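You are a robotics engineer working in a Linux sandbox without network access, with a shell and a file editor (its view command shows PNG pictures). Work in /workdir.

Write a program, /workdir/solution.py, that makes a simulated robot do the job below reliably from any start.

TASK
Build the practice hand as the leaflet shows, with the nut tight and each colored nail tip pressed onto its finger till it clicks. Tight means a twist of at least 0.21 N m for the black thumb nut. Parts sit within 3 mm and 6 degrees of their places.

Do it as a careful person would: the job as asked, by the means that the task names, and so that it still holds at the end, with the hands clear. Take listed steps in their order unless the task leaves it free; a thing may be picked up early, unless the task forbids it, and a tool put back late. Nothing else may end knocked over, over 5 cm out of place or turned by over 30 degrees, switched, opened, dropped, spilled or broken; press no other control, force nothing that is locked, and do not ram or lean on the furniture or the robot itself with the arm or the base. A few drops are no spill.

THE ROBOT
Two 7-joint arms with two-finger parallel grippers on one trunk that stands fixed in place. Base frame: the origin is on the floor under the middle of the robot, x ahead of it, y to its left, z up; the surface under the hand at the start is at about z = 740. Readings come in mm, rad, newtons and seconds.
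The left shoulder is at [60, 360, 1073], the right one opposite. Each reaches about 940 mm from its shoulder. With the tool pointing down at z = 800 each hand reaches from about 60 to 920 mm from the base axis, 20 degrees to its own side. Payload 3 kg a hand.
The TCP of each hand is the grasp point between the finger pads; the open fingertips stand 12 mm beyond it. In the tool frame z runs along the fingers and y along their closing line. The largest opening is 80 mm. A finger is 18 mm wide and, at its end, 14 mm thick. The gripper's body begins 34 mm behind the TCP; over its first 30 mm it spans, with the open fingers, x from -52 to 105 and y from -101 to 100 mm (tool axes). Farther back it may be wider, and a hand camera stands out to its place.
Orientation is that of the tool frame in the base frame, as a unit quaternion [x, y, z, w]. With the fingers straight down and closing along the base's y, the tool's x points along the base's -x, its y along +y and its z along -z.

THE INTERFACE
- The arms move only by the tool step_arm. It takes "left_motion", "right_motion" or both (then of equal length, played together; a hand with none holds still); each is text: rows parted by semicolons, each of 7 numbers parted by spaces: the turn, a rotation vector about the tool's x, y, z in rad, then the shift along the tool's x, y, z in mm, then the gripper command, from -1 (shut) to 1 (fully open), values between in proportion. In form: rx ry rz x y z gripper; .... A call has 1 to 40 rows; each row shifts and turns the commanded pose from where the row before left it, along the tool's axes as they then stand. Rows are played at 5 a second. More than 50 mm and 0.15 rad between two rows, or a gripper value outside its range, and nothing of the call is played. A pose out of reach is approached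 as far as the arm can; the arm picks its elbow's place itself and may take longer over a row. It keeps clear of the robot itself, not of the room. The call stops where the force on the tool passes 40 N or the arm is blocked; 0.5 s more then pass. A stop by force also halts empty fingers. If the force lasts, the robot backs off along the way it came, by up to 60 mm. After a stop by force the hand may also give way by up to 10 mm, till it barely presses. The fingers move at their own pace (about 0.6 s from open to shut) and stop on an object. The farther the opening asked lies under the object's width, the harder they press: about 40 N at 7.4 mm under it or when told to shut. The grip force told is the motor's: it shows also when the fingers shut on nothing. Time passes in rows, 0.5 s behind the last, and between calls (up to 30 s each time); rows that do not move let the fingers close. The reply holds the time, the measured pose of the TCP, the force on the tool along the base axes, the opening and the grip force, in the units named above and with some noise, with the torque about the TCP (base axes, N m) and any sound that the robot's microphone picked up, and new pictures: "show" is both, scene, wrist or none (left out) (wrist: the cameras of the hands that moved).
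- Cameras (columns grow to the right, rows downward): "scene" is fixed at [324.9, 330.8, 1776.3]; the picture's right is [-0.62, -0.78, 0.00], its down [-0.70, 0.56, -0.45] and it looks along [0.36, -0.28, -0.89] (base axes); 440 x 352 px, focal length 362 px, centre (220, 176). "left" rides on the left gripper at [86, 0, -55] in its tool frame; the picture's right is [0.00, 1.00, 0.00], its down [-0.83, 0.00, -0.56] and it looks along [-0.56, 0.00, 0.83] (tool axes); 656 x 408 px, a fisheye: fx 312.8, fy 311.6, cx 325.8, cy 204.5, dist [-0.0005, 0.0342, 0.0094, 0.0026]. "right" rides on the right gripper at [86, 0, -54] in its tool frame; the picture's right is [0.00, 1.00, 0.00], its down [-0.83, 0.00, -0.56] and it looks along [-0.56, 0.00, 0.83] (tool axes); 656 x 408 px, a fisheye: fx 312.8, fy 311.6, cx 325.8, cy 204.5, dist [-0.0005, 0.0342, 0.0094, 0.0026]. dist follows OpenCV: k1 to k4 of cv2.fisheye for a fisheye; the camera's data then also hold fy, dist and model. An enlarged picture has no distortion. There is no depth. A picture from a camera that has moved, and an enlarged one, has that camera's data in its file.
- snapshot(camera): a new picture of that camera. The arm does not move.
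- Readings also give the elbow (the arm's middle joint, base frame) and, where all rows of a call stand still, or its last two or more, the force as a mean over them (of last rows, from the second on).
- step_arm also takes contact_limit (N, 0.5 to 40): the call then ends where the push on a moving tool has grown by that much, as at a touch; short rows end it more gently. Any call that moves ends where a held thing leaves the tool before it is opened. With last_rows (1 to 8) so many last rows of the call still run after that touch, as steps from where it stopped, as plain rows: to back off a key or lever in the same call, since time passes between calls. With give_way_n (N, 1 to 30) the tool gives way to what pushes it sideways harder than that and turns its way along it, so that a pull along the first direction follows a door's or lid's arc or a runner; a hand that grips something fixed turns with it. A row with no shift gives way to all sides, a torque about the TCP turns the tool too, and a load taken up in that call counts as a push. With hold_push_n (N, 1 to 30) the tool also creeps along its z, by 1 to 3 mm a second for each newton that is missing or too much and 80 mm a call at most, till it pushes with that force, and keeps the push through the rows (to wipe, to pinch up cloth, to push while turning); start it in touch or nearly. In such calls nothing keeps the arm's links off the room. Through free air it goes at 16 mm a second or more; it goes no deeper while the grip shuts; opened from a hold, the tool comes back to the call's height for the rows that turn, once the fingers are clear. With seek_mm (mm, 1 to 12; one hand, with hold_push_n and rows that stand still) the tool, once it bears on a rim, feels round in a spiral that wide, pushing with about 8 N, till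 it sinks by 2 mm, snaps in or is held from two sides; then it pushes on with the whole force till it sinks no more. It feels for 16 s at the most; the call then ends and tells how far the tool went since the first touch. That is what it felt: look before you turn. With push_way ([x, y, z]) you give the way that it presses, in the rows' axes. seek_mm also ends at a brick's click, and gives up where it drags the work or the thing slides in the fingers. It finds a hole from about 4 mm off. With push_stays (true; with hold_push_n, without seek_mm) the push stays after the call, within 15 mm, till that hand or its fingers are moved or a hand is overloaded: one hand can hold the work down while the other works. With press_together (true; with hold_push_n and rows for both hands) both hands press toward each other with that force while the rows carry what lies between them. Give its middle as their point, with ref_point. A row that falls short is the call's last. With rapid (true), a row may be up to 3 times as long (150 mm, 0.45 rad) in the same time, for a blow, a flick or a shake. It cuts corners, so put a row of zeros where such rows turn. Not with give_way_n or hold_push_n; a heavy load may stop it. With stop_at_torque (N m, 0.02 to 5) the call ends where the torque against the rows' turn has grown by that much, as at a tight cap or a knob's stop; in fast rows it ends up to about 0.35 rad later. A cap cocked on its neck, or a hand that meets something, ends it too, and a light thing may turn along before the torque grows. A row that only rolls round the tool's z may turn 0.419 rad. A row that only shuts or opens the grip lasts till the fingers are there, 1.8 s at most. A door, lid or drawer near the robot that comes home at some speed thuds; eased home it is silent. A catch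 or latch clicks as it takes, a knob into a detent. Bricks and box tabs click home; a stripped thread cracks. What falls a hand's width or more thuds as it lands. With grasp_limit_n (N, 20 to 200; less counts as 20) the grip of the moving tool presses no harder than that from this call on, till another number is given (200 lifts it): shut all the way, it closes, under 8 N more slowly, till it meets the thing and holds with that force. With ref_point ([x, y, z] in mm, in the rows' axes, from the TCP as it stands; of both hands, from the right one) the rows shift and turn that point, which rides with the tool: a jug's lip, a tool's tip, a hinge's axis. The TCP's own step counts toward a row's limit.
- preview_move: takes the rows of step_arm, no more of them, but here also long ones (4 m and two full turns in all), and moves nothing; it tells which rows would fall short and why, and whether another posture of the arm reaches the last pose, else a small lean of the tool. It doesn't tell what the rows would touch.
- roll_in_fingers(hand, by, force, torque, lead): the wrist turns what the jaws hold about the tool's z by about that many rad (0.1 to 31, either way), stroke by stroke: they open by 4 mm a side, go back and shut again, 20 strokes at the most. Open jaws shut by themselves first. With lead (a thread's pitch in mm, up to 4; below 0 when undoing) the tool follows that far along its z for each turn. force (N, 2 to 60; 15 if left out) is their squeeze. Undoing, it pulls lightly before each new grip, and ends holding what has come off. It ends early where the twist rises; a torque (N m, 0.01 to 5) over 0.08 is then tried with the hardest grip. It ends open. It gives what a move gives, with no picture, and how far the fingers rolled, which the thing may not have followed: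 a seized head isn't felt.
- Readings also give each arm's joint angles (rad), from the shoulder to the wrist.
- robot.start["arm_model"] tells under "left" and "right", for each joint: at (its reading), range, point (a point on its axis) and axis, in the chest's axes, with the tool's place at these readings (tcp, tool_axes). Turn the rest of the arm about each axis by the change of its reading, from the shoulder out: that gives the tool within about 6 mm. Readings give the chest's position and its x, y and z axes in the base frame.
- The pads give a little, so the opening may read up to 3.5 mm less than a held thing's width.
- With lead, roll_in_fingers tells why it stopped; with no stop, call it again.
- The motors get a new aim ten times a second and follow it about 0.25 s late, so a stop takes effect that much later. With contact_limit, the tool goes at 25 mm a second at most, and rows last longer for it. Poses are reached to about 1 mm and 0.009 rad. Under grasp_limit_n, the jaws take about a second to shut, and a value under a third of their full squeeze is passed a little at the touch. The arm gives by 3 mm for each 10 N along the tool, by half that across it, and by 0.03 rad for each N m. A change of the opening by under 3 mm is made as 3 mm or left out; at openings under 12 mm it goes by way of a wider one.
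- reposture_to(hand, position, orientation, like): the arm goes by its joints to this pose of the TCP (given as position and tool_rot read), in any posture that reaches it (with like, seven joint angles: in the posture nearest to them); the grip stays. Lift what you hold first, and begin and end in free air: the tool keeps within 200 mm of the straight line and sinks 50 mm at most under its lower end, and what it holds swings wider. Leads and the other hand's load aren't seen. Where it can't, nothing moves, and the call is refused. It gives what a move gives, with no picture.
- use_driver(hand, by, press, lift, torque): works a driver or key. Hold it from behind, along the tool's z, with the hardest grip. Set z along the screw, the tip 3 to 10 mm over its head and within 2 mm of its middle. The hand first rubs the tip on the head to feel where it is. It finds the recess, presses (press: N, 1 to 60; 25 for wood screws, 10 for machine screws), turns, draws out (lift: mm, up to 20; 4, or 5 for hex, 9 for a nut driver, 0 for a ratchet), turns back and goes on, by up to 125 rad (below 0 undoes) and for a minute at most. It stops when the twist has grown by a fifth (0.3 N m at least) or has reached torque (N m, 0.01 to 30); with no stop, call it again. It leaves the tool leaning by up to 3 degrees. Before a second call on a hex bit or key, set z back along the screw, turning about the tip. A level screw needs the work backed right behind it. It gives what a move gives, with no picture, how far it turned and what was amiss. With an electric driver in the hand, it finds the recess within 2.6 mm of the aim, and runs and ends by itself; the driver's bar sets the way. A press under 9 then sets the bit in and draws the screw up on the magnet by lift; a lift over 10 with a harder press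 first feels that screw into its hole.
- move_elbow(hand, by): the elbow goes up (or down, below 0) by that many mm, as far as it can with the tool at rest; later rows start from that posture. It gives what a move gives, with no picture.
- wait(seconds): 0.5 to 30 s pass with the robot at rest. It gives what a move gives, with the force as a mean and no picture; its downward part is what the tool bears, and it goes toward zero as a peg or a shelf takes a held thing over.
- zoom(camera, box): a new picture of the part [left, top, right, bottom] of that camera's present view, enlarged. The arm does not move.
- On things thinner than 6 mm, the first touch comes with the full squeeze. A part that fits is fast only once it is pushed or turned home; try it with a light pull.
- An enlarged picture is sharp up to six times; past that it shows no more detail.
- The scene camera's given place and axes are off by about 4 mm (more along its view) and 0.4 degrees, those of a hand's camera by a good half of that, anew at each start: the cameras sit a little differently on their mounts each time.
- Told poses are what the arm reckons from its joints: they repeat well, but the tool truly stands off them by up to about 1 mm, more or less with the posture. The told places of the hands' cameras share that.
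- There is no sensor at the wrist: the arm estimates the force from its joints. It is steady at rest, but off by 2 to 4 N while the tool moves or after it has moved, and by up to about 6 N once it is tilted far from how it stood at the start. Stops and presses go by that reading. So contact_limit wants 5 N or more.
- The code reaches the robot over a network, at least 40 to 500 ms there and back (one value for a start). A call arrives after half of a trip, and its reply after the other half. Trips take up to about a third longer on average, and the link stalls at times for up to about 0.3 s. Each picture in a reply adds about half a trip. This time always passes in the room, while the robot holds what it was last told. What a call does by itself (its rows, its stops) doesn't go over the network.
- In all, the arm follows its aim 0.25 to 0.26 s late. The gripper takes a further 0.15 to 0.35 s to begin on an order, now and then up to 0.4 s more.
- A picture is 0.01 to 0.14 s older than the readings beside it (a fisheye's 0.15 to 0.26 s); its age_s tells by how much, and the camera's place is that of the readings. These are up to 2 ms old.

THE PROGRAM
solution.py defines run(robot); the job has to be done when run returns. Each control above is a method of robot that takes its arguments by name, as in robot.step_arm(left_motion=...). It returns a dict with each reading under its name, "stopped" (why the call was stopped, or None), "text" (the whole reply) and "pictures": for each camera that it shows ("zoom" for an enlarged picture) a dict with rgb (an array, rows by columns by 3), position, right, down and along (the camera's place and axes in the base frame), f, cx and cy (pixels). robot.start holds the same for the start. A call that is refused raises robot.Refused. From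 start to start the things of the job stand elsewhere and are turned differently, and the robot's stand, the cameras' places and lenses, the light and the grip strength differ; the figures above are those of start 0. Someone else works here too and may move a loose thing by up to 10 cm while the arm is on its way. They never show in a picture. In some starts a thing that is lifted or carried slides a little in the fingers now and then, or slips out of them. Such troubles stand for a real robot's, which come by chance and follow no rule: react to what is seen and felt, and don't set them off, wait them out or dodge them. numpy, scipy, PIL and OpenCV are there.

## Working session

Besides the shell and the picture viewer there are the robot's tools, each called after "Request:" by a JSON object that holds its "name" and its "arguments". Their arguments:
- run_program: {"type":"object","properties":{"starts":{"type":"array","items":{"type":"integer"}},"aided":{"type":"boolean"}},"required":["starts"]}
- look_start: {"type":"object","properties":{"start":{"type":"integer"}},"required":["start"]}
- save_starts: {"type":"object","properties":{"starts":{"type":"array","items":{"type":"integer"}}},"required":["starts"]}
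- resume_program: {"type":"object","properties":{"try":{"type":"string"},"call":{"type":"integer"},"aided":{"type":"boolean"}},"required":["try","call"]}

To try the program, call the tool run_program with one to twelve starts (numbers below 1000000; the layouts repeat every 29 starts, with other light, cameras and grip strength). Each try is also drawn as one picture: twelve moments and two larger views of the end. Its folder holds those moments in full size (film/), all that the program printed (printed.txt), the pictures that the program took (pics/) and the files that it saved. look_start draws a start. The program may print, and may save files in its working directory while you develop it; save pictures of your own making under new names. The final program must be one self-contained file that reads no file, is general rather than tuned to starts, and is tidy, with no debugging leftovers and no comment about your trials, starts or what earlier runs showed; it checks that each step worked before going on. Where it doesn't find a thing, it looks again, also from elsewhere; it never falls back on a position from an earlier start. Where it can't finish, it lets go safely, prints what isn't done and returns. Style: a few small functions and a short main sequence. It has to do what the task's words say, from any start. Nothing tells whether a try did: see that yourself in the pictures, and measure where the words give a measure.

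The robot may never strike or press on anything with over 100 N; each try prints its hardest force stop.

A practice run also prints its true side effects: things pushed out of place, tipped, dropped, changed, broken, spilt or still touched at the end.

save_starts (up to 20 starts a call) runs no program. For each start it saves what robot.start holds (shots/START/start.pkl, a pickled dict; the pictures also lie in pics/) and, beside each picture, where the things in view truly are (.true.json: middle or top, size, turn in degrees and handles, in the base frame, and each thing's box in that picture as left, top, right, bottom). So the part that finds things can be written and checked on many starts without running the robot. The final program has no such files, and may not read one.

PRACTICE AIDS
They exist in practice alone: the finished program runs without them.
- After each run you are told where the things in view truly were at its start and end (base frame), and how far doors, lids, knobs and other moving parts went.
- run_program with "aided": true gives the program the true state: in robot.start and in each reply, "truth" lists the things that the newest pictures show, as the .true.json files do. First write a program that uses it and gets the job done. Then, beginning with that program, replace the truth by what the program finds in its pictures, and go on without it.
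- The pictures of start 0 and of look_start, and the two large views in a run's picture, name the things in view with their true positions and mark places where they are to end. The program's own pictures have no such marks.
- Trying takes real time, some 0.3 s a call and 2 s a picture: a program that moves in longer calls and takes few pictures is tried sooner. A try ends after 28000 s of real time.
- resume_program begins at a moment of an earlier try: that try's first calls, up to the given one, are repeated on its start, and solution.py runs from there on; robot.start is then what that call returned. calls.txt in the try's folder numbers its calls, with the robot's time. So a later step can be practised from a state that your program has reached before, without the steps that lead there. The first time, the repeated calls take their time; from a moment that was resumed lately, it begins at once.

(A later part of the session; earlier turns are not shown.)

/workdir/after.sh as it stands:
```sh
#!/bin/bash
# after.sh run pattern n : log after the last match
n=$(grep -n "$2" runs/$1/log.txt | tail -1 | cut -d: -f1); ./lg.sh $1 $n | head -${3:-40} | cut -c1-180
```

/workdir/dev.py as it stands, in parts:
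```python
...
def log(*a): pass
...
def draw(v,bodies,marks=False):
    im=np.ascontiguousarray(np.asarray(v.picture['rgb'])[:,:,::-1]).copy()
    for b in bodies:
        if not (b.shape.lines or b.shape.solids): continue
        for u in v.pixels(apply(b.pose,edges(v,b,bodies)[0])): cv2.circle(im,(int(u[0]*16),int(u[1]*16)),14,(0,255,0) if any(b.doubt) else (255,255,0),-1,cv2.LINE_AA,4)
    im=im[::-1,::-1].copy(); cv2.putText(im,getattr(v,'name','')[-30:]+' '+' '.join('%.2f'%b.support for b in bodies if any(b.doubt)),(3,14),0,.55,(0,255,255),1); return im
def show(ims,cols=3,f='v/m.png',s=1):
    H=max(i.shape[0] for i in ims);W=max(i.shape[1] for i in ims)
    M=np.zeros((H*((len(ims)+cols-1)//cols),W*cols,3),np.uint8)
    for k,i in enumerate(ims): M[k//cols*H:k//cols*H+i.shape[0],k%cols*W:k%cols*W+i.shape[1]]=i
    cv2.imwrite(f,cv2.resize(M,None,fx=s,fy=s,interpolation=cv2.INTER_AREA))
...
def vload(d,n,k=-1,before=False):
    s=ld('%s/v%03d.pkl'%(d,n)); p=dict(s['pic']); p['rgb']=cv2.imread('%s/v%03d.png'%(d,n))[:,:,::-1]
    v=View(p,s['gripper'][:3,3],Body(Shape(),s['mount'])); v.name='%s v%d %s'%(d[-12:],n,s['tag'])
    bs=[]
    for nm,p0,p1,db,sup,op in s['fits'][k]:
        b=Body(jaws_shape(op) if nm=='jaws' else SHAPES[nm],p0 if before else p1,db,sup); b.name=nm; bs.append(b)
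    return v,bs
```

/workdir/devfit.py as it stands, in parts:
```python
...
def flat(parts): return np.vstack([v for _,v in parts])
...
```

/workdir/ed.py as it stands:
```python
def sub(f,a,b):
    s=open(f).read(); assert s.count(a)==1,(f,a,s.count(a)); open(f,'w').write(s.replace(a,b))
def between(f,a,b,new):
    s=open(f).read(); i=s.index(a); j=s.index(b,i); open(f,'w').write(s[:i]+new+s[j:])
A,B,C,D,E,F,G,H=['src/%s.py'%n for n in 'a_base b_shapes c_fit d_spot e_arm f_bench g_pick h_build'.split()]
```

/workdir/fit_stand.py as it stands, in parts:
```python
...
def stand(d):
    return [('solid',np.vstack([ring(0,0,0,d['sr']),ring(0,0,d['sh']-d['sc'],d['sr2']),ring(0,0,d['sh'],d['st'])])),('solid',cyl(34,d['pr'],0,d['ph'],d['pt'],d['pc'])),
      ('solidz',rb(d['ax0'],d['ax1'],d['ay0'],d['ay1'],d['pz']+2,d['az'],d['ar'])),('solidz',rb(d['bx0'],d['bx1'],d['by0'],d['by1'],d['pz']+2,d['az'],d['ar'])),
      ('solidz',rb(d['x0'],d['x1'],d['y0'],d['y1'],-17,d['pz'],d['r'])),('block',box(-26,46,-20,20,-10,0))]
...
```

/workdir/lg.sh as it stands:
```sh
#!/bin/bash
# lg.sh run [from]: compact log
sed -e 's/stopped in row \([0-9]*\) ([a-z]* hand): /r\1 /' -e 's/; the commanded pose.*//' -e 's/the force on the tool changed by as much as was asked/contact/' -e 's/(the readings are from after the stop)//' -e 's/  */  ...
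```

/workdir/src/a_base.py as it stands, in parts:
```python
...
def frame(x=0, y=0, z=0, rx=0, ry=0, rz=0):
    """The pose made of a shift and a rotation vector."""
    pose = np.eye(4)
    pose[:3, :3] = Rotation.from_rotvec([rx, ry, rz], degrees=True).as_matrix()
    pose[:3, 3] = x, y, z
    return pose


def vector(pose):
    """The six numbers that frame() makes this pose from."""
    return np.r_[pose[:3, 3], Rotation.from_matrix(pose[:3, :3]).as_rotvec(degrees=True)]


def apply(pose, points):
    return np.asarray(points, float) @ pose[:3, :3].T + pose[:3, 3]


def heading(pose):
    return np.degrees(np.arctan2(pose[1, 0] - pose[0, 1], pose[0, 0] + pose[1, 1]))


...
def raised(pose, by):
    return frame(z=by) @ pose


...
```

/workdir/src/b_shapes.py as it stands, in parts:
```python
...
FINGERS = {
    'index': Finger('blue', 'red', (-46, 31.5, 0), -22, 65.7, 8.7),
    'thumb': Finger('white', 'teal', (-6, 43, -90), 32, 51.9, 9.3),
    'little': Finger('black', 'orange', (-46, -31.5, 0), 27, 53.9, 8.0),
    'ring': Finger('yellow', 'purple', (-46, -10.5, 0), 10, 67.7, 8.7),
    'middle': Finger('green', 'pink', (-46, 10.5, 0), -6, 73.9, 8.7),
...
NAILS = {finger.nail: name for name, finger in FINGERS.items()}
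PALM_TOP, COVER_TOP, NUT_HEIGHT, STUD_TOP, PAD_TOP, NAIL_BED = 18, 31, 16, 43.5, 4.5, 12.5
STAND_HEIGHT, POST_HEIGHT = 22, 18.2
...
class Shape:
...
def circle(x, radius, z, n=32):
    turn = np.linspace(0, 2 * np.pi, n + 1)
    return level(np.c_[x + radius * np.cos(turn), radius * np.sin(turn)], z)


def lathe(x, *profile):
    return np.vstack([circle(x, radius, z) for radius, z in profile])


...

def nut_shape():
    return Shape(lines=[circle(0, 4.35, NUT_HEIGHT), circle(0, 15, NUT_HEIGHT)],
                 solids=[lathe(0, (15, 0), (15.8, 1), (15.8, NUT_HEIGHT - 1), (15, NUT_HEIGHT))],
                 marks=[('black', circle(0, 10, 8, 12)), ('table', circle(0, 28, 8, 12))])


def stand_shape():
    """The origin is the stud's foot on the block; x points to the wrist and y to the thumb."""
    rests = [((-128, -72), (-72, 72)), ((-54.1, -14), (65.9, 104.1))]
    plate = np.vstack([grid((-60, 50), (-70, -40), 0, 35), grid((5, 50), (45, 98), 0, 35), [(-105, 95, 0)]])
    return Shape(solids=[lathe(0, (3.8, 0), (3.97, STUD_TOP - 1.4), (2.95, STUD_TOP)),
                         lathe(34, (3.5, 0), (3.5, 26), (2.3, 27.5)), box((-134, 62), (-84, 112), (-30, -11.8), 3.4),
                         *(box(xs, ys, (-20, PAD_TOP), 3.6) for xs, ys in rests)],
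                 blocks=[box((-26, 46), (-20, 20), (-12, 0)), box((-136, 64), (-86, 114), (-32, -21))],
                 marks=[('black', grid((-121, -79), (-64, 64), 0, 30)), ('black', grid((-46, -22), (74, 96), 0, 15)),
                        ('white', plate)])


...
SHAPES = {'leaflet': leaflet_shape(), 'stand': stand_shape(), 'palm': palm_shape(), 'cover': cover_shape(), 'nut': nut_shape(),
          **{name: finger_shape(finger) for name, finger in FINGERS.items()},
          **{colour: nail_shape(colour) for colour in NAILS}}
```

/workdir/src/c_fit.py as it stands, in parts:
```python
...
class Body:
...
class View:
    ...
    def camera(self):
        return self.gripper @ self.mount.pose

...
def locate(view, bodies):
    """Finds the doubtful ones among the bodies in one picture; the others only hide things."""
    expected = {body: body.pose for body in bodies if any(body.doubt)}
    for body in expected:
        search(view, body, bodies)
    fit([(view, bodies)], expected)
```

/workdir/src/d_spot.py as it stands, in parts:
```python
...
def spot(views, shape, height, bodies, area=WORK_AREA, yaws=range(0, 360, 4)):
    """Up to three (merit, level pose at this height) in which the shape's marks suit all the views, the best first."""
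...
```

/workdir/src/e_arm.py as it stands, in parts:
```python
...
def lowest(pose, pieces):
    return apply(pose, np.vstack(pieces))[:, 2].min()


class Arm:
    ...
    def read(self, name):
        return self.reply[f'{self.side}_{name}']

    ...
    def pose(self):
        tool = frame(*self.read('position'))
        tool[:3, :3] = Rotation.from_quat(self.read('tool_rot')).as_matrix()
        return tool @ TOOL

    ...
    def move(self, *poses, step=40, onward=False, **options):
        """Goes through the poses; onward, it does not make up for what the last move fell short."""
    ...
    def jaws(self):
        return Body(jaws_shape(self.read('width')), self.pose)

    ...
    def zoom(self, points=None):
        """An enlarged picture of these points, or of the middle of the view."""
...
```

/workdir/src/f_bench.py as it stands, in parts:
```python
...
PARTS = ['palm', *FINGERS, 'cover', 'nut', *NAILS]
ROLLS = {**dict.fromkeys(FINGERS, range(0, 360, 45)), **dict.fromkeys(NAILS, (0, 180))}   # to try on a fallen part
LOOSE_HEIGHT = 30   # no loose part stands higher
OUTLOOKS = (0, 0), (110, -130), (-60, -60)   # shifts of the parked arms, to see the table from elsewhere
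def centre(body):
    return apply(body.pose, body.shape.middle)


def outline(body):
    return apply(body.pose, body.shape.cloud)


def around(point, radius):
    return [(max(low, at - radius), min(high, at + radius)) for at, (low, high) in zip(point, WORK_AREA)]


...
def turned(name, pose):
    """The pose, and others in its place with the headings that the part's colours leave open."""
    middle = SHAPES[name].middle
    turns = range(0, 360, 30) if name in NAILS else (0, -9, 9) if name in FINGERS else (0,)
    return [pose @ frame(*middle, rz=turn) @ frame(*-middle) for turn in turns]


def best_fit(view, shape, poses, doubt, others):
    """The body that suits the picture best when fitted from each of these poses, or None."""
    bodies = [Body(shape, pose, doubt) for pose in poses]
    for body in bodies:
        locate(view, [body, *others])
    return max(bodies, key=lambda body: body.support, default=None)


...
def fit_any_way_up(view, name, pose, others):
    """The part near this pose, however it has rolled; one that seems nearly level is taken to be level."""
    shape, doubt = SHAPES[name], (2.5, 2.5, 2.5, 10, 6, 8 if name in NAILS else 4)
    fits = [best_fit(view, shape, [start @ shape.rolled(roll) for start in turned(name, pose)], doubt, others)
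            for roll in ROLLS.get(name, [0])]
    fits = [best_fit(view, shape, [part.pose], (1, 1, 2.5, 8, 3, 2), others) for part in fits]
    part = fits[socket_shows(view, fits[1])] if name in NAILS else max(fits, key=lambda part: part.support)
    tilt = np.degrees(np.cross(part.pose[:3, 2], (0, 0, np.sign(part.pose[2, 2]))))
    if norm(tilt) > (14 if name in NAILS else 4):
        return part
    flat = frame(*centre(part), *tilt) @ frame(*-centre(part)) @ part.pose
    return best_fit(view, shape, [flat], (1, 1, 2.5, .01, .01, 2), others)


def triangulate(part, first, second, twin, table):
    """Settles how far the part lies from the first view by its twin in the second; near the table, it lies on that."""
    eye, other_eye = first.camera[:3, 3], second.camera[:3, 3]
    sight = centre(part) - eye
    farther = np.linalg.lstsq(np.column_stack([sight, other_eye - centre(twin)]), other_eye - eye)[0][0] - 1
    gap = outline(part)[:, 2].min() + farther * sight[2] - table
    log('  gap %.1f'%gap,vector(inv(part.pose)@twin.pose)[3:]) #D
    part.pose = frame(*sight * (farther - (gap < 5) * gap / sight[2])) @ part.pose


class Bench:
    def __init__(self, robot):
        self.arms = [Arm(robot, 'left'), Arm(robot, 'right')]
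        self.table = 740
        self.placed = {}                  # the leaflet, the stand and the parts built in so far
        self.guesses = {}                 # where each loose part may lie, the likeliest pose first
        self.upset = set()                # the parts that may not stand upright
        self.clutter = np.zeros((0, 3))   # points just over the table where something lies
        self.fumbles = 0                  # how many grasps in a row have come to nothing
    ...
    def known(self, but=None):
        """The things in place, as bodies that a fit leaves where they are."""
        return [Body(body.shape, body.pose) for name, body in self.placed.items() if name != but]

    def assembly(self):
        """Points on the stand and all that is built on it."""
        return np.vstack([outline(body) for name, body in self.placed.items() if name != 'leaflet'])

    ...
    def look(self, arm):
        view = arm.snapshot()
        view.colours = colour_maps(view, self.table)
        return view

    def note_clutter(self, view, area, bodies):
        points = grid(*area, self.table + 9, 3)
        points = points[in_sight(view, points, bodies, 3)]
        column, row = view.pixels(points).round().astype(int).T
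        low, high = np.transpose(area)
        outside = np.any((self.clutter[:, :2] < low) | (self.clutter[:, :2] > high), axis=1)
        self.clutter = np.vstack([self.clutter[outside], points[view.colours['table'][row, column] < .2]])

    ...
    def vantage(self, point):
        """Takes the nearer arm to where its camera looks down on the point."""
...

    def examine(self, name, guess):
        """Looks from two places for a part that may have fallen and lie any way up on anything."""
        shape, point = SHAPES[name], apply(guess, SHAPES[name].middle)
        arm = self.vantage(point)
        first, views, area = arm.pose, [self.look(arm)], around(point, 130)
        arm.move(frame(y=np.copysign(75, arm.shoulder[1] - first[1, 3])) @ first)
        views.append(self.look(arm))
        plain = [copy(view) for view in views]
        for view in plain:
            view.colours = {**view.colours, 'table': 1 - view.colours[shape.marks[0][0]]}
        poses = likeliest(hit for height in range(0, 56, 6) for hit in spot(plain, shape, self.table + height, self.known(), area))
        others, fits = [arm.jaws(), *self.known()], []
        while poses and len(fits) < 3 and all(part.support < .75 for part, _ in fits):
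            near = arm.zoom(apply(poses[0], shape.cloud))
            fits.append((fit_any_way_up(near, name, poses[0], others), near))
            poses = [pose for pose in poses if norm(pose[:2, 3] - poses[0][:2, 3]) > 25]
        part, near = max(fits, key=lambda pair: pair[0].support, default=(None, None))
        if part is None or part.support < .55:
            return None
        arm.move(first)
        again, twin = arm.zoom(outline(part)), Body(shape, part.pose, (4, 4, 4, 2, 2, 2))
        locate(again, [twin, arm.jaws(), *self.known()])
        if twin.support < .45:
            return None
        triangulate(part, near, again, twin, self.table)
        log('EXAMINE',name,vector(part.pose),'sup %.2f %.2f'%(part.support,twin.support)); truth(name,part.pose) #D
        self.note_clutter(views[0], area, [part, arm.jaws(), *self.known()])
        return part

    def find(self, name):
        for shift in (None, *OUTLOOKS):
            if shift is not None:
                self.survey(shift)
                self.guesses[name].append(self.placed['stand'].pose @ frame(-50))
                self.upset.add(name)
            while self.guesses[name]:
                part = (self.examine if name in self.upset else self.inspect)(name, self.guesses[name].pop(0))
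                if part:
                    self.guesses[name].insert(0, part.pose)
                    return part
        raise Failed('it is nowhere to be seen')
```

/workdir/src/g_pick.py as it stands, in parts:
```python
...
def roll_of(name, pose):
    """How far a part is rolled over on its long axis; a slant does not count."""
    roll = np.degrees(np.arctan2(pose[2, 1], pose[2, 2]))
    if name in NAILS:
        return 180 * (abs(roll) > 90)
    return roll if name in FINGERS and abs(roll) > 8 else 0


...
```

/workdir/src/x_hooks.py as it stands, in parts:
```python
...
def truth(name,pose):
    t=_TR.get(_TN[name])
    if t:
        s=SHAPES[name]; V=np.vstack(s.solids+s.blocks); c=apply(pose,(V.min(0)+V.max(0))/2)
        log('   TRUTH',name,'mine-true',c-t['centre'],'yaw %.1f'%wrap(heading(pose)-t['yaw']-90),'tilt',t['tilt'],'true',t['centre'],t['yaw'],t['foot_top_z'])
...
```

View /workdir/v/m.png

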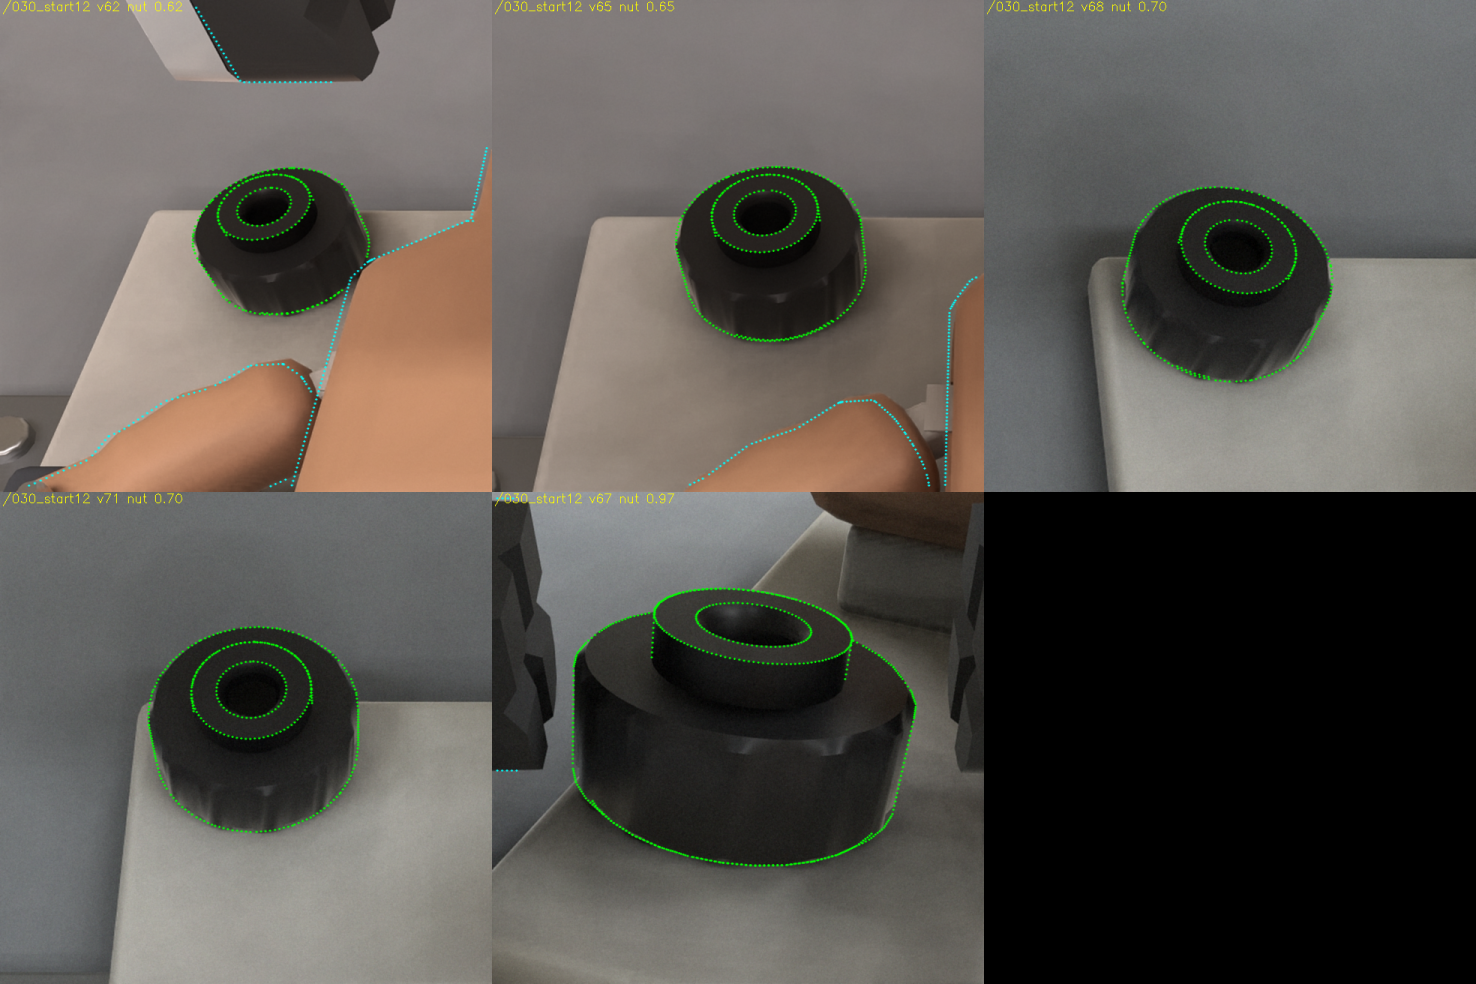

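```bash
cd /workdir; grep -h "v[0-9]* nut" runs/028_start{17,19,0,6}/log.txt | cut -c1-150 | head -40;  ./after.sh 030_start0 "INJECT nut" 24; ./after.sh 030_start9 "INJECT nut" 24
```

```text
[217]   best v60 nut of 1 at [819.11 413.74 739.97   0.    -0.    95.94] sup 0.75
[219]   fit v61 nut moved [-0.3   0.21  0.51 -0.   -0.   -0.19] at [818.93 413.43 740.48   0.    -0.    95.75] sup 0.77
[226]   best v63 nut of 3 at [641.06  10.14 834.43   0.85   0.1   69.02] sup 0.75
[226]   best v63 nut of 25 at [641.06  10.14 834.43   0.85   0.1   69.02] sup 0.75
[226]   best v63 nut of 11 at [641.06  10.14 834.43   0.85   0.1   69.02] sup 0.75
[231]   best v64 nut of 3 at [640.02  10.47 800.64   1.13   0.64  68.49] sup 0.81
[239]   fit v65 nut moved [-0.47 -0.07 -0.56 -0.15  0.35  1.29] at [640.77   9.66 792.28  -0.13   0.29   1.46] sup 0.84
[173]   best v49 nut of 1 at [ 604.99  301.12  740.22    0.     -0.   -112.78] sup 0.82
[175]   fit v50 nut moved [-0.31 -0.38  0.5   0.    0.    0.32] at [ 604.76  301.56  740.72    0.     -0.   -112.46] sup 0.87
[182]   best v52 nut of 3 at [ 694.93  -39.41  835.42   -0.09   -0.28 -151.88] sup 0.79
[182]   best v52 nut of 25 at [ 694.93  -39.41  835.42   -0.09   -0.28 -151.88] sup 0.79
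[182]   best v52 nut of 11 at [ 694.93  -39.41  835.42   -0.09   -0.28 -151.88] sup 0.79
[187]   best v53 nut of 3 at [ 691.2   -39.37  800.74   -0.41    0.03 -152.35] sup 0.90
[195]   fit v54 nut moved [-0.34 -0.2  -0.15 -0.02  0.28 -1.16] at [691.15 -39.67 793.13  -0.02   0.22  -1.27] sup 0.86
[238]   best v63 nut of 1 at [626.92 461.42 739.95  -0.    -0.   112.75] sup 0.70
[240]   fit v64 nut moved [ 0.11  0.09  0.51  0.   -0.    0.07] at [626.8  461.5  740.45  -0.    -0.   112.81] sup 0.77
[247]   best v66 nut of 3 at [691.72 110.09 831.99   1.2   -1.07  98.42] sup 0.82
[252]   best v67 nut of 3 at [691.97 110.12 800.08  -0.56  -0.82  98.54] sup 0.83
[260]   fit v68 nut moved [-0.28 -0.11 -0.29  0.02  0.19  0.11] at [691.29 110.39 792.65   0.04   0.12   0.14] sup 0.86
[234]   best v66 nut of 1 at [747.79 438.02 739.96   0.    -0.   167.14] sup 0.75
[236]   fit v67 nut moved [-0.    0.21 -0.32  0.   -0.    0.13] at [747.74 437.82 739.64   0.    -0.   167.27] sup 0.82
[243]   best v69 nut of 3 at [691.26   9.3  830.41   0.05  -0.34 131.1 ] sup 0.80
[248]   best v70 nut of 3 at [690.12   9.98 800.14   1.02   0.46 131.1 ] sup 0.82
[256]   fit v71 nut moved [-0.56 -0.02 -0.51 -0.07  0.39 -1.1 ] at [690.65   9.79 792.24  -0.05   0.35  -1.03] sup 0.86
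[375] INJECT nut far 6 [690.69 115.98 830.77 0.21 0.42 98.55]
[376] LOST nut it slipped out of the jaws
[381] best v96 nut of 1 at [725.66 234.99 765.87 4.98 -1.49 132.51] sup 0.33
[381] best v96 nut of 1 at [724.93 235.16 766.8 -0.58 -10.65 131.78] sup 0.32
[382] best v97 nut of 1 at [645.75 167.86 770.99 -17.94 -13.37 47.89] sup 0.18
[382] best v97 nut of 1 at [644.61 167.97 773.18 -17.51 -14.51 48.04] sup 0.20
[383] best v98 nut of 1 at [ 803.55 175.55 802.2 8.83 4.15 -131.87] sup 0.41
[383] best v98 nut of 1 at [ 802.76 175.69 802.66 8.85 4.37 -132.21] sup 0.41
[393] best v99 nut of 1 at [598.19 40.61 764.06 7.66 -3.41 74.04] sup 0.37
[393] best v99 nut of 1 at [598.12 40.4 764.11 7.28 -4.44 74.19] sup 0.38
[394] best v100 nut of 1 at [537.64 31.35 799.94 -9.51 -0.39 119.76] sup 0.24
[394] best v100 nut of 1 at [537.47 31.13 800.71 -9.96 -2.81 120.21] sup 0.26
[395] best v101 nut of 1 at [ 623.43 40.27 785.15 5.68 -31.01 -172.44] sup 0.34
[395] best v101 nut of 1 at [ 623.55 40.42 785. 5.8 -30.84 -172.33] sup 0.35
[400] best v102 nut of 1 at [ 355.99 -655.53 795.32 4.77 4.05 2.3 ] sup 0.18
[400] best v102 nut of 1 at [ 355.84 -655.51 795.36 5.64 6.75 2.76] sup 0.19
[401] best v103 nut of 1 at [ 351.68 -544.49 739.31 -12.98 -18.58 121.94] sup 0.21
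[401] best v103 nut of 1 at [ 350.26 -546.08 742.6 -6.78 -12.97 123.01] sup 0.26
[402] best v104 nut of 1 at [ 512.98 -545.4 743.79 9.81 21.29 119.16] sup 0.19
[402] best v104 nut of 1 at [ 511.99 -546.31 742.18 18.01 32.09 116.74] sup 0.24
[407] best v105 nut of 1 at [ 875.65 -53.1 789.66 19.99 -4.91 -126.03] sup 0.32
[407] best v105 nut of 1 at [ 875.31 -53.26 790.12 20.47 -4.45 -126.32] sup 0.34
[408] best v106 nut of 1 at [907.99 -34.04 763.4 -5.08 -9.8 8.59] sup 0.29
[408] best v106 nut of 1 at [907.99 -33.45 763.49 0.81 -15.81 9.28] sup 0.27
[340] INJECT nut far 73 [625.79 -17.19 804.26 -0.27 0.23 52.71]
[341] LOST nut it slipped out of the jaws
[347] best v89 nut of 1 at [693.99 51.73 758.08 0.68 5.38 71.77] sup 0.25
[347] best v89 nut of 1 at [694.79 51.24 758.58 -0.34 9.31 71.52] sup 0.22
[348] best v90 nut of 1 at [587.28 -30.76 767.37 14.24 6.33 48.11] sup 0.24
[348] best v90 nut of 1 at [586.53 -29.11 767.85 10.84 8.61 48.47] sup 0.20
[349] best v91 nut of 1 at [ 524.14 -138.69 764.75 17.35 2.41 -15.76] sup 0.17
[349] best v91 nut of 1 at [ 524.33 -142.2 770.33 23.66 3.29 -15.42] sup 0.17
[355] best v92 nut of 1 at [687.02 66.9 761.28 -24.6 -8.14 51. ] sup 0.35
[355] best v92 nut of 1 at [686.95 66.75 761.44 -25.22 -8.1 50.95] sup 0.36
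[356] best v93 nut of 1 at [ 598.69 8.65 766.75 15.95 -20.62 -122. ] sup 0.24
[356] best v93 nut of 1 at [ 598.65 8.7 766.82 18.6 -21.45 -121.66] sup 0.25
[357] best v94 nut of 1 at [ 554.06 -15.96 757.75 14.13 -13.48 -144.07] sup 0.19
[357] best v94 nut of 1 at [ 554.13 -16.25 757.52 14.8 -13.76 -144.83] sup 0.21
[362] best v95 nut of 1 at [684.12 69.51 763.32 -24.02 -2.86 74.36] sup 0.28
[362] best v95 nut of 1 at [684.28 68.59 763.35 -26.05 -1.32 73.82] sup 0.35
[363] best v96 nut of 1 at [709.06 55.54 739.9 -0.1 -5.84 -99.45] sup 0.34
[363] best v96 nut of 1 at [708.9 54.98 740.05 -5.74 -6.3 -99.76] sup 0.36
[364] best v97 nut of 1 at [546.04 -9.04 767.52 -19.04 8.56 -41.92] sup 0.23
[364] best v97 nut of 1 at [548.73 -8.09 763.26 -5.03 1.66 -42.4 ] sup 0.16
[375] best v98 nut of 1 at [909.18 68.54 733.78 -1.54 -25.11 146.25] sup 0.11
[375] best v98 nut of 1 at [909. 66.19 736.53 6.79 -57.9 139.98] sup 0.27
[376] best v99 nut of 1 at [939.63 70.62 800.95 -9.75 12.8 35.33] sup 0.10
[376] best v99 nut of 1 at [939.32 70.16 801.03 -11.51 14.65 35.3 ] sup 0.11
```

```bash
cd /workdir; cat > t17.py <<'E'
from dev import *
import re
def nut(top_hole=4.35,ring=14.9):
    return Shape(lines=[circle(0, top_hole, 16), circle(0, ring, 16), circle(0,5.25,0), circle(0,9,0)],
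                 solids=[lathe(0, (14.9, 4), (16, 5.1), (16, 14.9), (14.9, 16)), lathe(0,(9,0),(9,4))])
new=nut()
ims=[]
for r in ('028_start17','028_start19','028_start0','028_start6','028_start1','028_start2','028_start11'):
    ns=sorted({int(m) for m in re.findall(r'v(\d+) nut',open('runs/%s/log.txt'%r).read())}); ns=list(range(ns[0],ns[-1]+1))
    for n in ns:
        v,bs=vload('runs/'+r,n); b0=[b for b in bs if b.name=='nut']
        if not b0: continue
        b0=b0[0]; rest=[Body(b.shape,b.pose) for b in bs if b is not b0]
        if not any(b0.doubt): continue
        res=[]
        for s,p in ((SHAPES['nut'],b0.pose),(new,b0.pose),(nut(5.25),b0.pose),(new,raised(b0.pose@frame(z=8,rx=180)@frame(z=-8),4))):
            b=Body(s,p,b0.doubt); locate(v,[b,*rest]); res.append(b)
        print(r,n,' '.join('%.2f'%b.support for b in res),vector(inv(res[0].pose)@res[1].pose), res[1].pose[:3,3])
        if r=='028_start17': ims.append(draw(v,[res[1],*rest]))
show(ims,3,s=.75)
E
python3 t17.py
```

```text
028_start17 60 0.73 0.69 0.57 0.38 [-0.    0.14  0.16 -0.    0.    0.05] [818.88 413.71 740.26]
028_start17 61 0.75 0.73 0.61 0.38 [ 0.01  0.23  0.34 -0.    0.   -0.05] [818.6  413.41 740.96]
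028_start17 62 0.90 0.92 0.79 0.49 [ 0.01  0.14  0.12 -0.    0.   -0.16] [818.78 413.32 740.1 ]
028_start17 63 0.75 0.97 0.79 0.44 [ 0.05  0.28  0.19 -0.14  0.01 -0.  ] [640.95  10.21 834.54]
028_start17 64 0.81 0.90 0.72 0.38 [-0.03 -0.38 -0.15 -0.32  0.1  -0.02] [640.4   10.29 800.49]
028_start17 65 0.89 0.79 0.68 0.41 [-1.05 -0.22 -1.04 -0.28  0.96 -1.41] [639.52   9.39 791.06]
028_start19 49 0.81 0.83 0.71 0.52 [ 0.01 -0.03 -0.02  0.    0.    0.09] [604.78 301.13 740.49]
028_start19 50 0.88 0.82 0.72 0.51 [ 0.07 -0.15  0.26  0.    0.   -0.13] [604.45 301.55 741.2 ]
028_start19 51 0.94 0.96 0.83 0.61 [ 0.12 -0.21  0.17  0.    0.   -0.13] [604.75 301.56 740.78]
028_start19 52 0.78 1.00 0.82 0.51 [ 0.13 -0.23  0.19  0.13  0.12  0.02] [694.91 -39.4  835.47]
028_start19 53 0.89 0.96 0.77 0.44 [-0.03  0.02  0.03  0.23  0.12 -0.01] [691.27 -39.39 800.74]
028_start19 54 0.88 0.82 0.70 0.46 [-0.98 -0.05 -0.97  0.05  0.96  1.38] [690.03 -39.69 792.04]
028_start0 63 0.71 0.68 0.55 0.36 [ 0.07  0.07  0.12 -0.   -0.   -0.88] [626.74 461.46 740.21]
028_start0 64 0.76 0.74 0.56 0.39 [ 0.04  0.12  0.19 -0.    0.   -0.42] [626.55 461.5  740.83]
028_start0 65 0.87 0.95 0.81 0.51 [ 0.04  0.06  0.07 -0.    0.   -1.16] [626.6  461.34 740.51]
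028_start0 66 0.83 0.97 0.75 0.49 [-0.12 -0.17 -0.06 -0.23  0.18  0.04] [691.95 109.99 831.91]
028_start0 67 0.81 0.92 0.74 0.38 [ 0.08  0.11  0.11 -0.16  0.16 -0.06] [691.68 110.19 800.27]
028_start0 68 0.86 0.78 0.63 0.41 [-1.03 -0.3  -0.96 -0.17  1.01 -0.92] [689.97 110.01 791.43]
028_start6 66 0.74 0.71 0.61 0.39 [0.1  0.06 0.16 0.   0.   0.17] [747.64 437.98 740.2 ]
028_start6 67 0.81 0.76 0.63 0.41 [ 0.18  0.04  0.28 -0.    0.   -0.03] [747.61 437.82 739.84]
028_start6 68 0.92 0.93 0.80 0.51 [ 0.2   0.06  0.14 -0.    0.    0.65] [748.04 437.76 740.01]
028_start6 69 0.76 0.97 0.81 0.49 [ 0.32  0.12  0.22 -0.05  0.11  0.04] [691.08   9.35 830.54]
028_start6 70 0.80 0.90 0.75 0.43 [-0.14 -0.07 -0.03 -0.08  0.32  0.05] [690.5    9.79 799.96]
028_start6 71 0.89 0.79 0.70 0.50 [-0.95 -0.1  -0.96 -0.07  0.97  0.94] [689.6    9.7  791.19]
028_start1 79 0.75 0.74 0.61 0.38 [ 0.01  0.03 -0.04  0.    0.   -0.46] [643.92 122.4  740.42]
028_start1 80 0.86 0.80 0.71 0.48 [ 0.15 -0.02  0.19  0.    0.   -0.24] [644.39 121.95 740.9 ]
028_start1 81 0.91 0.91 0.79 0.59 [ 0.42 -0.13  0.28  0.    0.   -0.47] [643.9  121.8  740.48]
028_start1 82 0.85 0.94 0.80 0.48 [-0.19  0.07 -0.06  0.09  0.27 -0.06] [741.63 -90.61 833.41]
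028_start1 83 0.84 0.89 0.78 0.44 [-0.33  0.12 -0.12 -0.11  0.36 -0.12] [741.15 -90.56 800.02]
028_start1 84 0.81 0.78 0.65 0.41 [ 0.2   0.96 -0.89  0.77  0.12 -0.9 ] [741.4  -89.33 791.32]
028_start2 65 0.80 0.72 0.62 0.40 [-0.08  0.03  0.08 -0.    0.   -0.24] [840.27 478.65 740.48]
028_start2 66 0.82 0.82 0.68 0.40 [-0.03  0.04  0.06 -0.   -0.    0.49] [839.7  478.58 740.51]
028_start2 67 0.90 0.94 0.81 0.48 [-0.12  0.21  0.16 -0.   -0.    1.16] [839.84 478.62 740.35]
028_start2 68 0.81 0.94 0.78 0.45 [ 0.21 -0.31 -0.14 -0.24 -0.17  0.02] [738.12   9.96 832.77]
028_start2 69 0.73 0.87 0.71 0.42 [ 0.05 -0.08 -0.   -0.18 -0.17  0.05] [741.08   9.76 800.65]
028_start2 70 0.88 0.82 0.71 0.39 [-0.9  -0.03 -0.8   0.13  0.88  0.83] [740.36   9.36 792.16]
028_start11 56 0.76 0.74 0.61 0.34 [ 0.06  0.02  0.01  0.    0.   -0.91] [629.76 200.01 740.55]
028_start11 57 0.79 0.76 0.64 0.37 [0.13 0.01 0.2  0.   0.   0.11] [629.62 200.52 740.86]
028_start11 58 0.87 0.91 0.78 0.48 [ 0.23  0.02  0.17 -0.    0.    0.16] [629.43 199.85 740.89]
028_start11 59 0.74 0.92 0.76 0.47 [-0.04 -0.    0.03 -0.02  0.29 -0.03] [641.09 -91.52 835.62]
028_start11 60 0.82 0.94 0.76 0.44 [ 0.05  0.    0.07 -0.    0.25 -0.03] [641.07 -90.92 801.25]
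028_start11 61 0.86 0.75 0.69 0.50 [-1.08 -0.13 -1.1  -0.05  1.01 -0.54] [639.43 -91.35 791.99]
```

View /workdir/v/m.png

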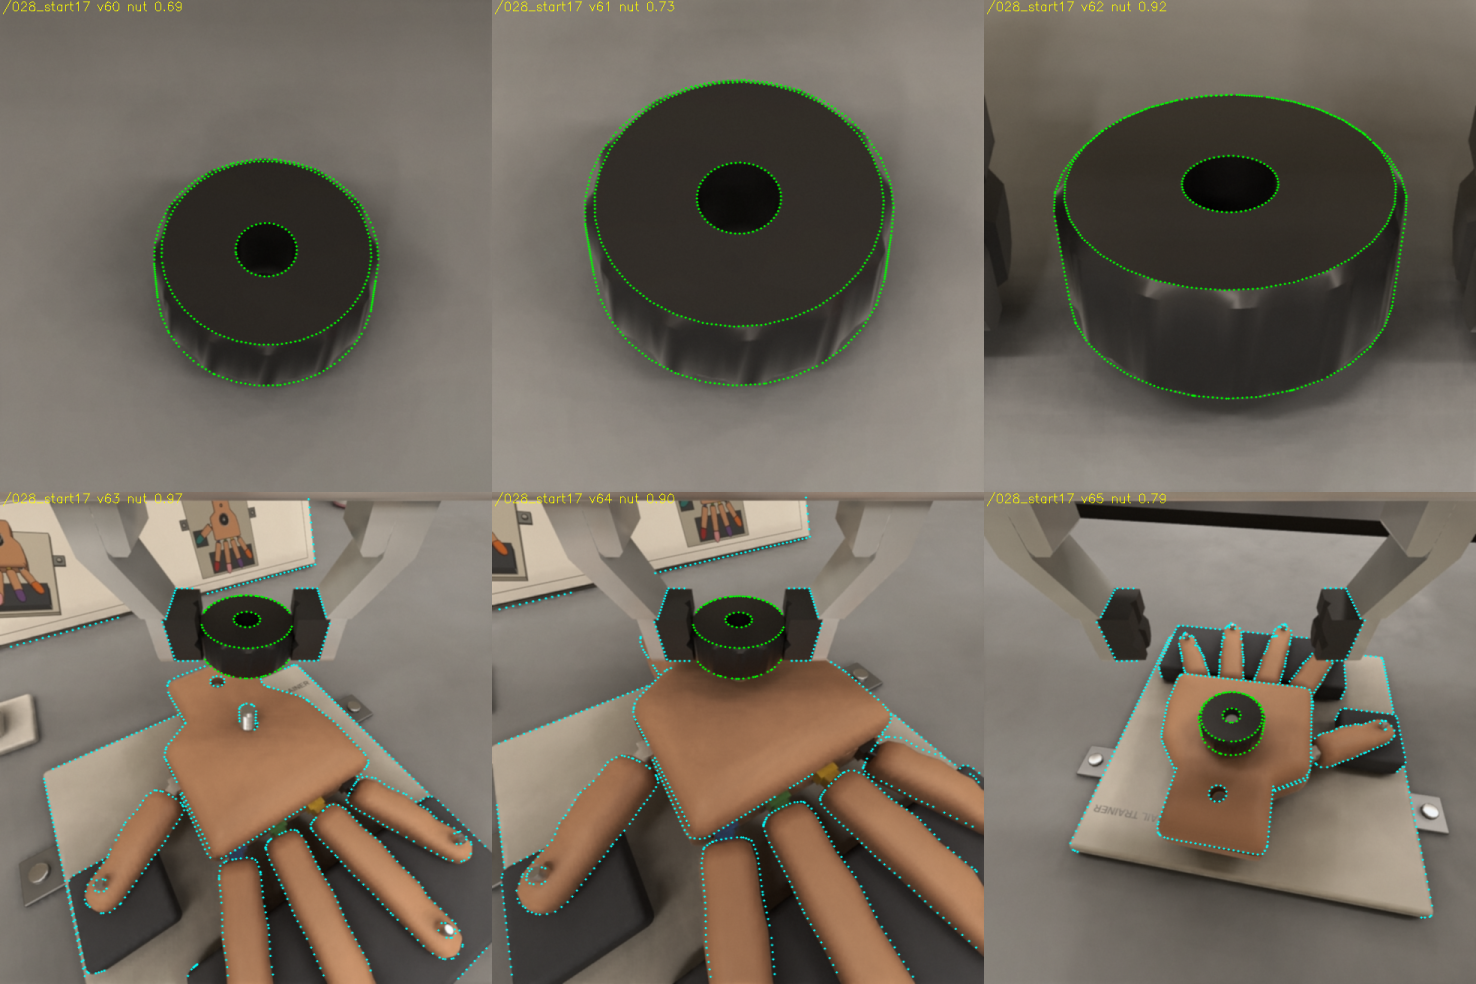

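```bash
cd /workdir; cat > t18.py <<'E'
from dev import *
ims=[]
for r,n in (('030_start0',96),('030_start9',89),('030_start9',92),('030_start9',96),('030_start9',95),('030_start0',98)):
    v,bs=vload('runs/'+r,n); ims.append(draw(v,[]))
show(ims,3,s=.75)
E
python3 t18.py; ls runs/030_start0 | grep -v "^v" ; ls runs/030_start0/pics | head -3; ls runs/030_start0/pics | wc -l; sed -n 374,384p runs/030_start0/calls.txt | cut -c1-150
```

```text
calls.txt
film
film.png
log.txt
pics
printed.txt
solution.py
state_cal.pkl
state_cover.pkl
state_index.pkl
state_little.pkl
state_middle.pkl
state_palm.pkl
state_ring.pkl
state_thumb.pkl
texts.txt
000_left.json
000_left.png
000_right.json
526
374 769.7 s step_arm
375 775.4 s step_arm
376 776.6 s step_arm
377 778.3 s step_arm
378 778.5 s snapshot
379 779.9 s step_arm
380 780.1 s snapshot
381 781.2 s zoom
382 781.9 s zoom
383 782.7 s zoom
384 785.7 s step_arm
```

View /workdir/v/m.png

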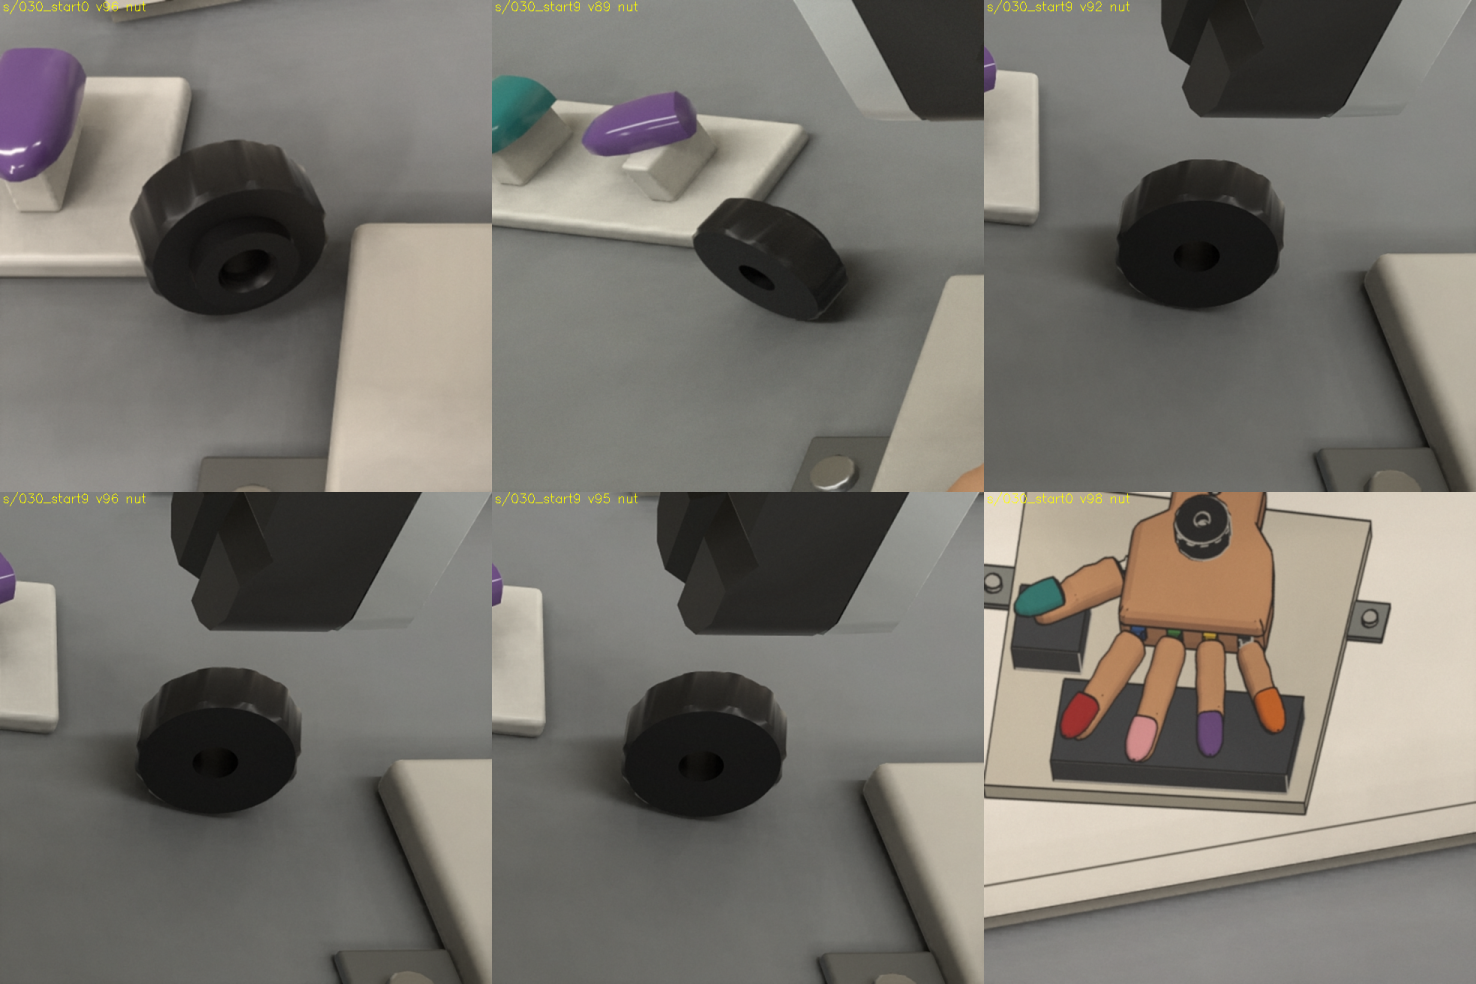

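```bash
cd /workdir; cat > e1.py <<'E'
from ed import *
between(B,'def nut_shape','def stand_shape','''def nut_shape():
    """A knurled disc on a collar."""
    return Shape(lines=[circle(0, 4.35, NUT_HEIGHT), circle(0, 15, NUT_HEIGHT), circle(0, 5.25, 0), circle(0, 9, 0)],
                 solids=[lathe(0, (15, 4), (15.8, 5), (15.8, NUT_HEIGHT - 1), (15, NUT_HEIGHT)), lathe(0, (9, 0), (9, 4))],
                 marks=[('black', circle(0, 10, 8, 12)), ('table', circle(0, 28, 8, 12))])


''')
sub(F,"""ROLLS = {**dict.fromkeys(FINGERS, range(0, 360, 45)), **dict.fromkeys(NAILS, (0, 180))}   # to try on a fallen part
""","""ROLLS = {'palm': (0,), 'cover': (0,), 'nut': (0, 90, 180), **dict.fromkeys(FINGERS, range(0, 360, 45)),
         **dict.fromkeys(NAILS, (0, 180))}   # to try on a fallen part
""")
sub(F,"turns = range(0, 360, 30) if name in NAILS else (0, -9, 9) if name in FINGERS else (0,)","turns = (0,) if name in ('palm', 'cover') else (0, -9, 9) if name in FINGERS else range(0, 360, 30)")
sub(F,"for roll in ROLLS.get(name, [0])]","for roll in ROLLS[name]]")
sub(F,"""    flat = frame(*centre(part), *tilt) @ frame(*-centre(part)) @ part.pose
    return best_fit(view, shape, [flat], (1, 1, 2.5, .01, .01, 2), others)
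""","""    flat = best_fit(view, shape, [frame(*centre(part), *tilt) @ frame(*-centre(part)) @ part.pose], (1, 1, 2.5, .01, .01, 2), others)
    return flat if flat.support > part.support - .12 else part
""")
between(F,'def triangulate','class Bench','''def triangulate(part, first, second, twin, stand):
    """Settles how far the part lies from the first view by its twin in the second; close over a floor, it lies on that."""
    eye, other_eye = first.camera[:3, 3], second.camera[:3, 3]
    sight = centre(part) - eye
    farther = np.linalg.lstsq(np.column_stack([sight, other_eye - centre(twin)]), other_eye - eye)[0][0] - 1
    points, things = outline(part) + farther * sight, outline(stand)
    foot = points[points[:, 2] < points[:, 2].min() + 2].mean(0)
    under = (norm((things - foot)[:, :2], axis=1) < 5) & (things[:, 2] < foot[2] + 10)
    gap = points[:, 2].min() - things[under, 2].max(initial=stand.pose[2, 3] - STAND_HEIGHT)
    log('  gap %.1f'%gap,vector(inv(part.pose)@twin.pose)[3:]) #D
    part.pose = frame(*sight * (farther - (abs(gap) < 5) * gap / sight[2])) @ part.pose


def overlaps(part, other):
    """Whether more than a corner of the part would lie inside the other body."""
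    points = apply(inv(other.pose), outline(part))
    depth = np.min([(points @ hull.equations[:, :3].T + hull.equations[:, 3]).max(1) for hull in other.shape.hulls], axis=0)
    return np.mean(depth < -3) > .1


''')
between(F,'    def examine','    def find','''    def whereabouts(self, name, guess, views):
        """Level poses near which a fallen part may lie: where its colours show, and straight under the guess."""
        shape, plain, things = SHAPES[name], [copy(view) for view in views], self.assembly()
        for view in plain:
            view.colours = {**view.colours, 'table': 1 - view.colours[shape.marks[0][0]]}
        area, poses = around(apply(guess, shape.middle), 130), []
        for pose in likeliest(hit for height in range(0, 56, 6) for hit in spot(plain, shape, self.table + height, self.known(), area)):
            poses += [pose] * all(norm((pose - other)[:2, 3]) > 25 for other in poses)
        under = KDTree(apply(guess, shape.cloud)[:, :2]).query(things[:, :2])[0] < 3
        return [*poses[:3], frame(*guess[:2, 3], things[under, 2].max(initial=self.table), rz=heading(guess))]

    def examine(self, name, guess):
        """Looks from two places for a part that may have fallen and lie any way up on anything."""
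        shape, point = SHAPES[name], apply(guess, SHAPES[name].middle)
        arm = self.vantage(point)
        first, views, fits = arm.pose, [self.look(arm)], []
        hiders = [Body(body.shape, raised(body.pose, -3)) for body in self.known()]   # what it lies on does not hide it
        arm.move(frame(y=np.copysign(75, arm.shoulder[1] - first[1, 3])) @ first)
        views.append(self.look(arm))
        for pose in self.whereabouts(name, guess, views):
            if all(part.support < .75 for part, _ in fits):
                near = arm.zoom(apply(pose, shape.cloud))
                fits.append((fit_any_way_up(near, name, pose, [arm.jaws(), *hiders]), near))
        part, near = max(fits, key=lambda pair: pair[0].support)
        if part.support < .5:
            return None
        arm.move(first)
        again, twin = arm.zoom(outline(part)), Body(shape, part.pose, (4, 4, 4, 2, 2, 2))
        locate(again, [twin, arm.jaws(), *hiders])
        triangulate(part, near, again, twin, self.placed['stand'])
        log('EXAMINE',name,vector(part.pose),'sup %.2f %.2f'%(part.support,twin.support),[k for k,b in self.placed.items() if overlaps(part,b)]); truth(name,part.pose) #D
        if twin.support < .45 or lowest(part.pose, [shape.cloud]) < self.table - 5 or any(overlaps(part, body) for body in self.known()):
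            return None
        self.note_clutter(views[0], around(point, 130), [part, arm.jaws(), *self.known()])
        return part

''')
sub(G,'''    roll = np.degrees(np.arctan2(pose[2, 1], pose[2, 2]))
    if name in NAILS:
''','''    roll = np.degrees(np.arctan2(pose[2, 1], pose[2, 2]))
    if name == 'nut':
        return 90 * (1 - round(pose[2, 2] / 1.4))
    if name in NAILS:
''')
E
python3 e1.py; ./after.sh 030_start3 "INJECT cover" 50; grep -n "INJECT\|EXAMINE\|LOST\|TRANSFER" runs/030_start8/log.txt | cut -c1-150
```

```text
[230] INJECT cover far 14 [587.56 71.31 816.55 -0.11 -0.57 7.8 ]
[231] LOST cover it slipped out of the jaws
[236] best v61 cover of 1 at [558.51 69.18 772.56 1.41 13.53 -81.63] sup 0.39
[236] best v61 cover of 1 at [558.47 69.17 772.53 1.36 13.62 -81.64] sup 0.37
[237] best v62 cover of 1 at [637.96 60.15 774.26 0.07 -0.9 0.07] sup 0.46
[237] best v62 cover of 1 at [638.79 61.24 775.46 0.81 1.58 -0.89] sup 0.50
[237] best v62 cover of 1 at [637.48 60.99 775.32 -0. 0. -0.6 ] sup 0.51
[238] best v63 cover of 1 at [574.34 38.19 746.23 2.84 -2.37 -89.32] sup 0.00
[238] best v63 cover of 1 at [574.35 38.21 746.2 2.83 -2.37 -89.25] sup 0.00
[238] best v63 cover of 1 at [574.63 37.72 750.94 0. -0. -89.74] sup 0.61
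[240] fit v64 cover moved [ 2.4 1.29 2.61 -0.77 -3.67 -0.45] at [575.94 35.33 753.56 -3.49 -2.29 -90.16] sup 0.59
[240] gap 5.1 [-0.77 -3.67 -0.45]
[240] EXAMINE cover [577.39 34.66 745.41 0. -0. -89.74] sup 0.61 0.59
[240] TRUTH cover mine-true [ 0.41 -44.34 -38.09] yaw -99.7 tilt 0 true [577.0, 75.0, 790.0] -80.0 [783.0, 796.0]
[240] EXC Failed('there is no way to get at it') @ run:1525 > insist:1389 > build_in:1360 > pick:1237 > drag_out:1184
33:[20] TRANSFER palm right roll 0 grip [33.  0. 17.  0.  0.  0.] there [ 0. -0.  0.  0.  0. 12.] open 80
46:[44] INJECT palm far 36 [631.7   -8.6  815.31  -0.46   0.     7.34]
47:[45] LOST palm it slipped out of the jaws
```

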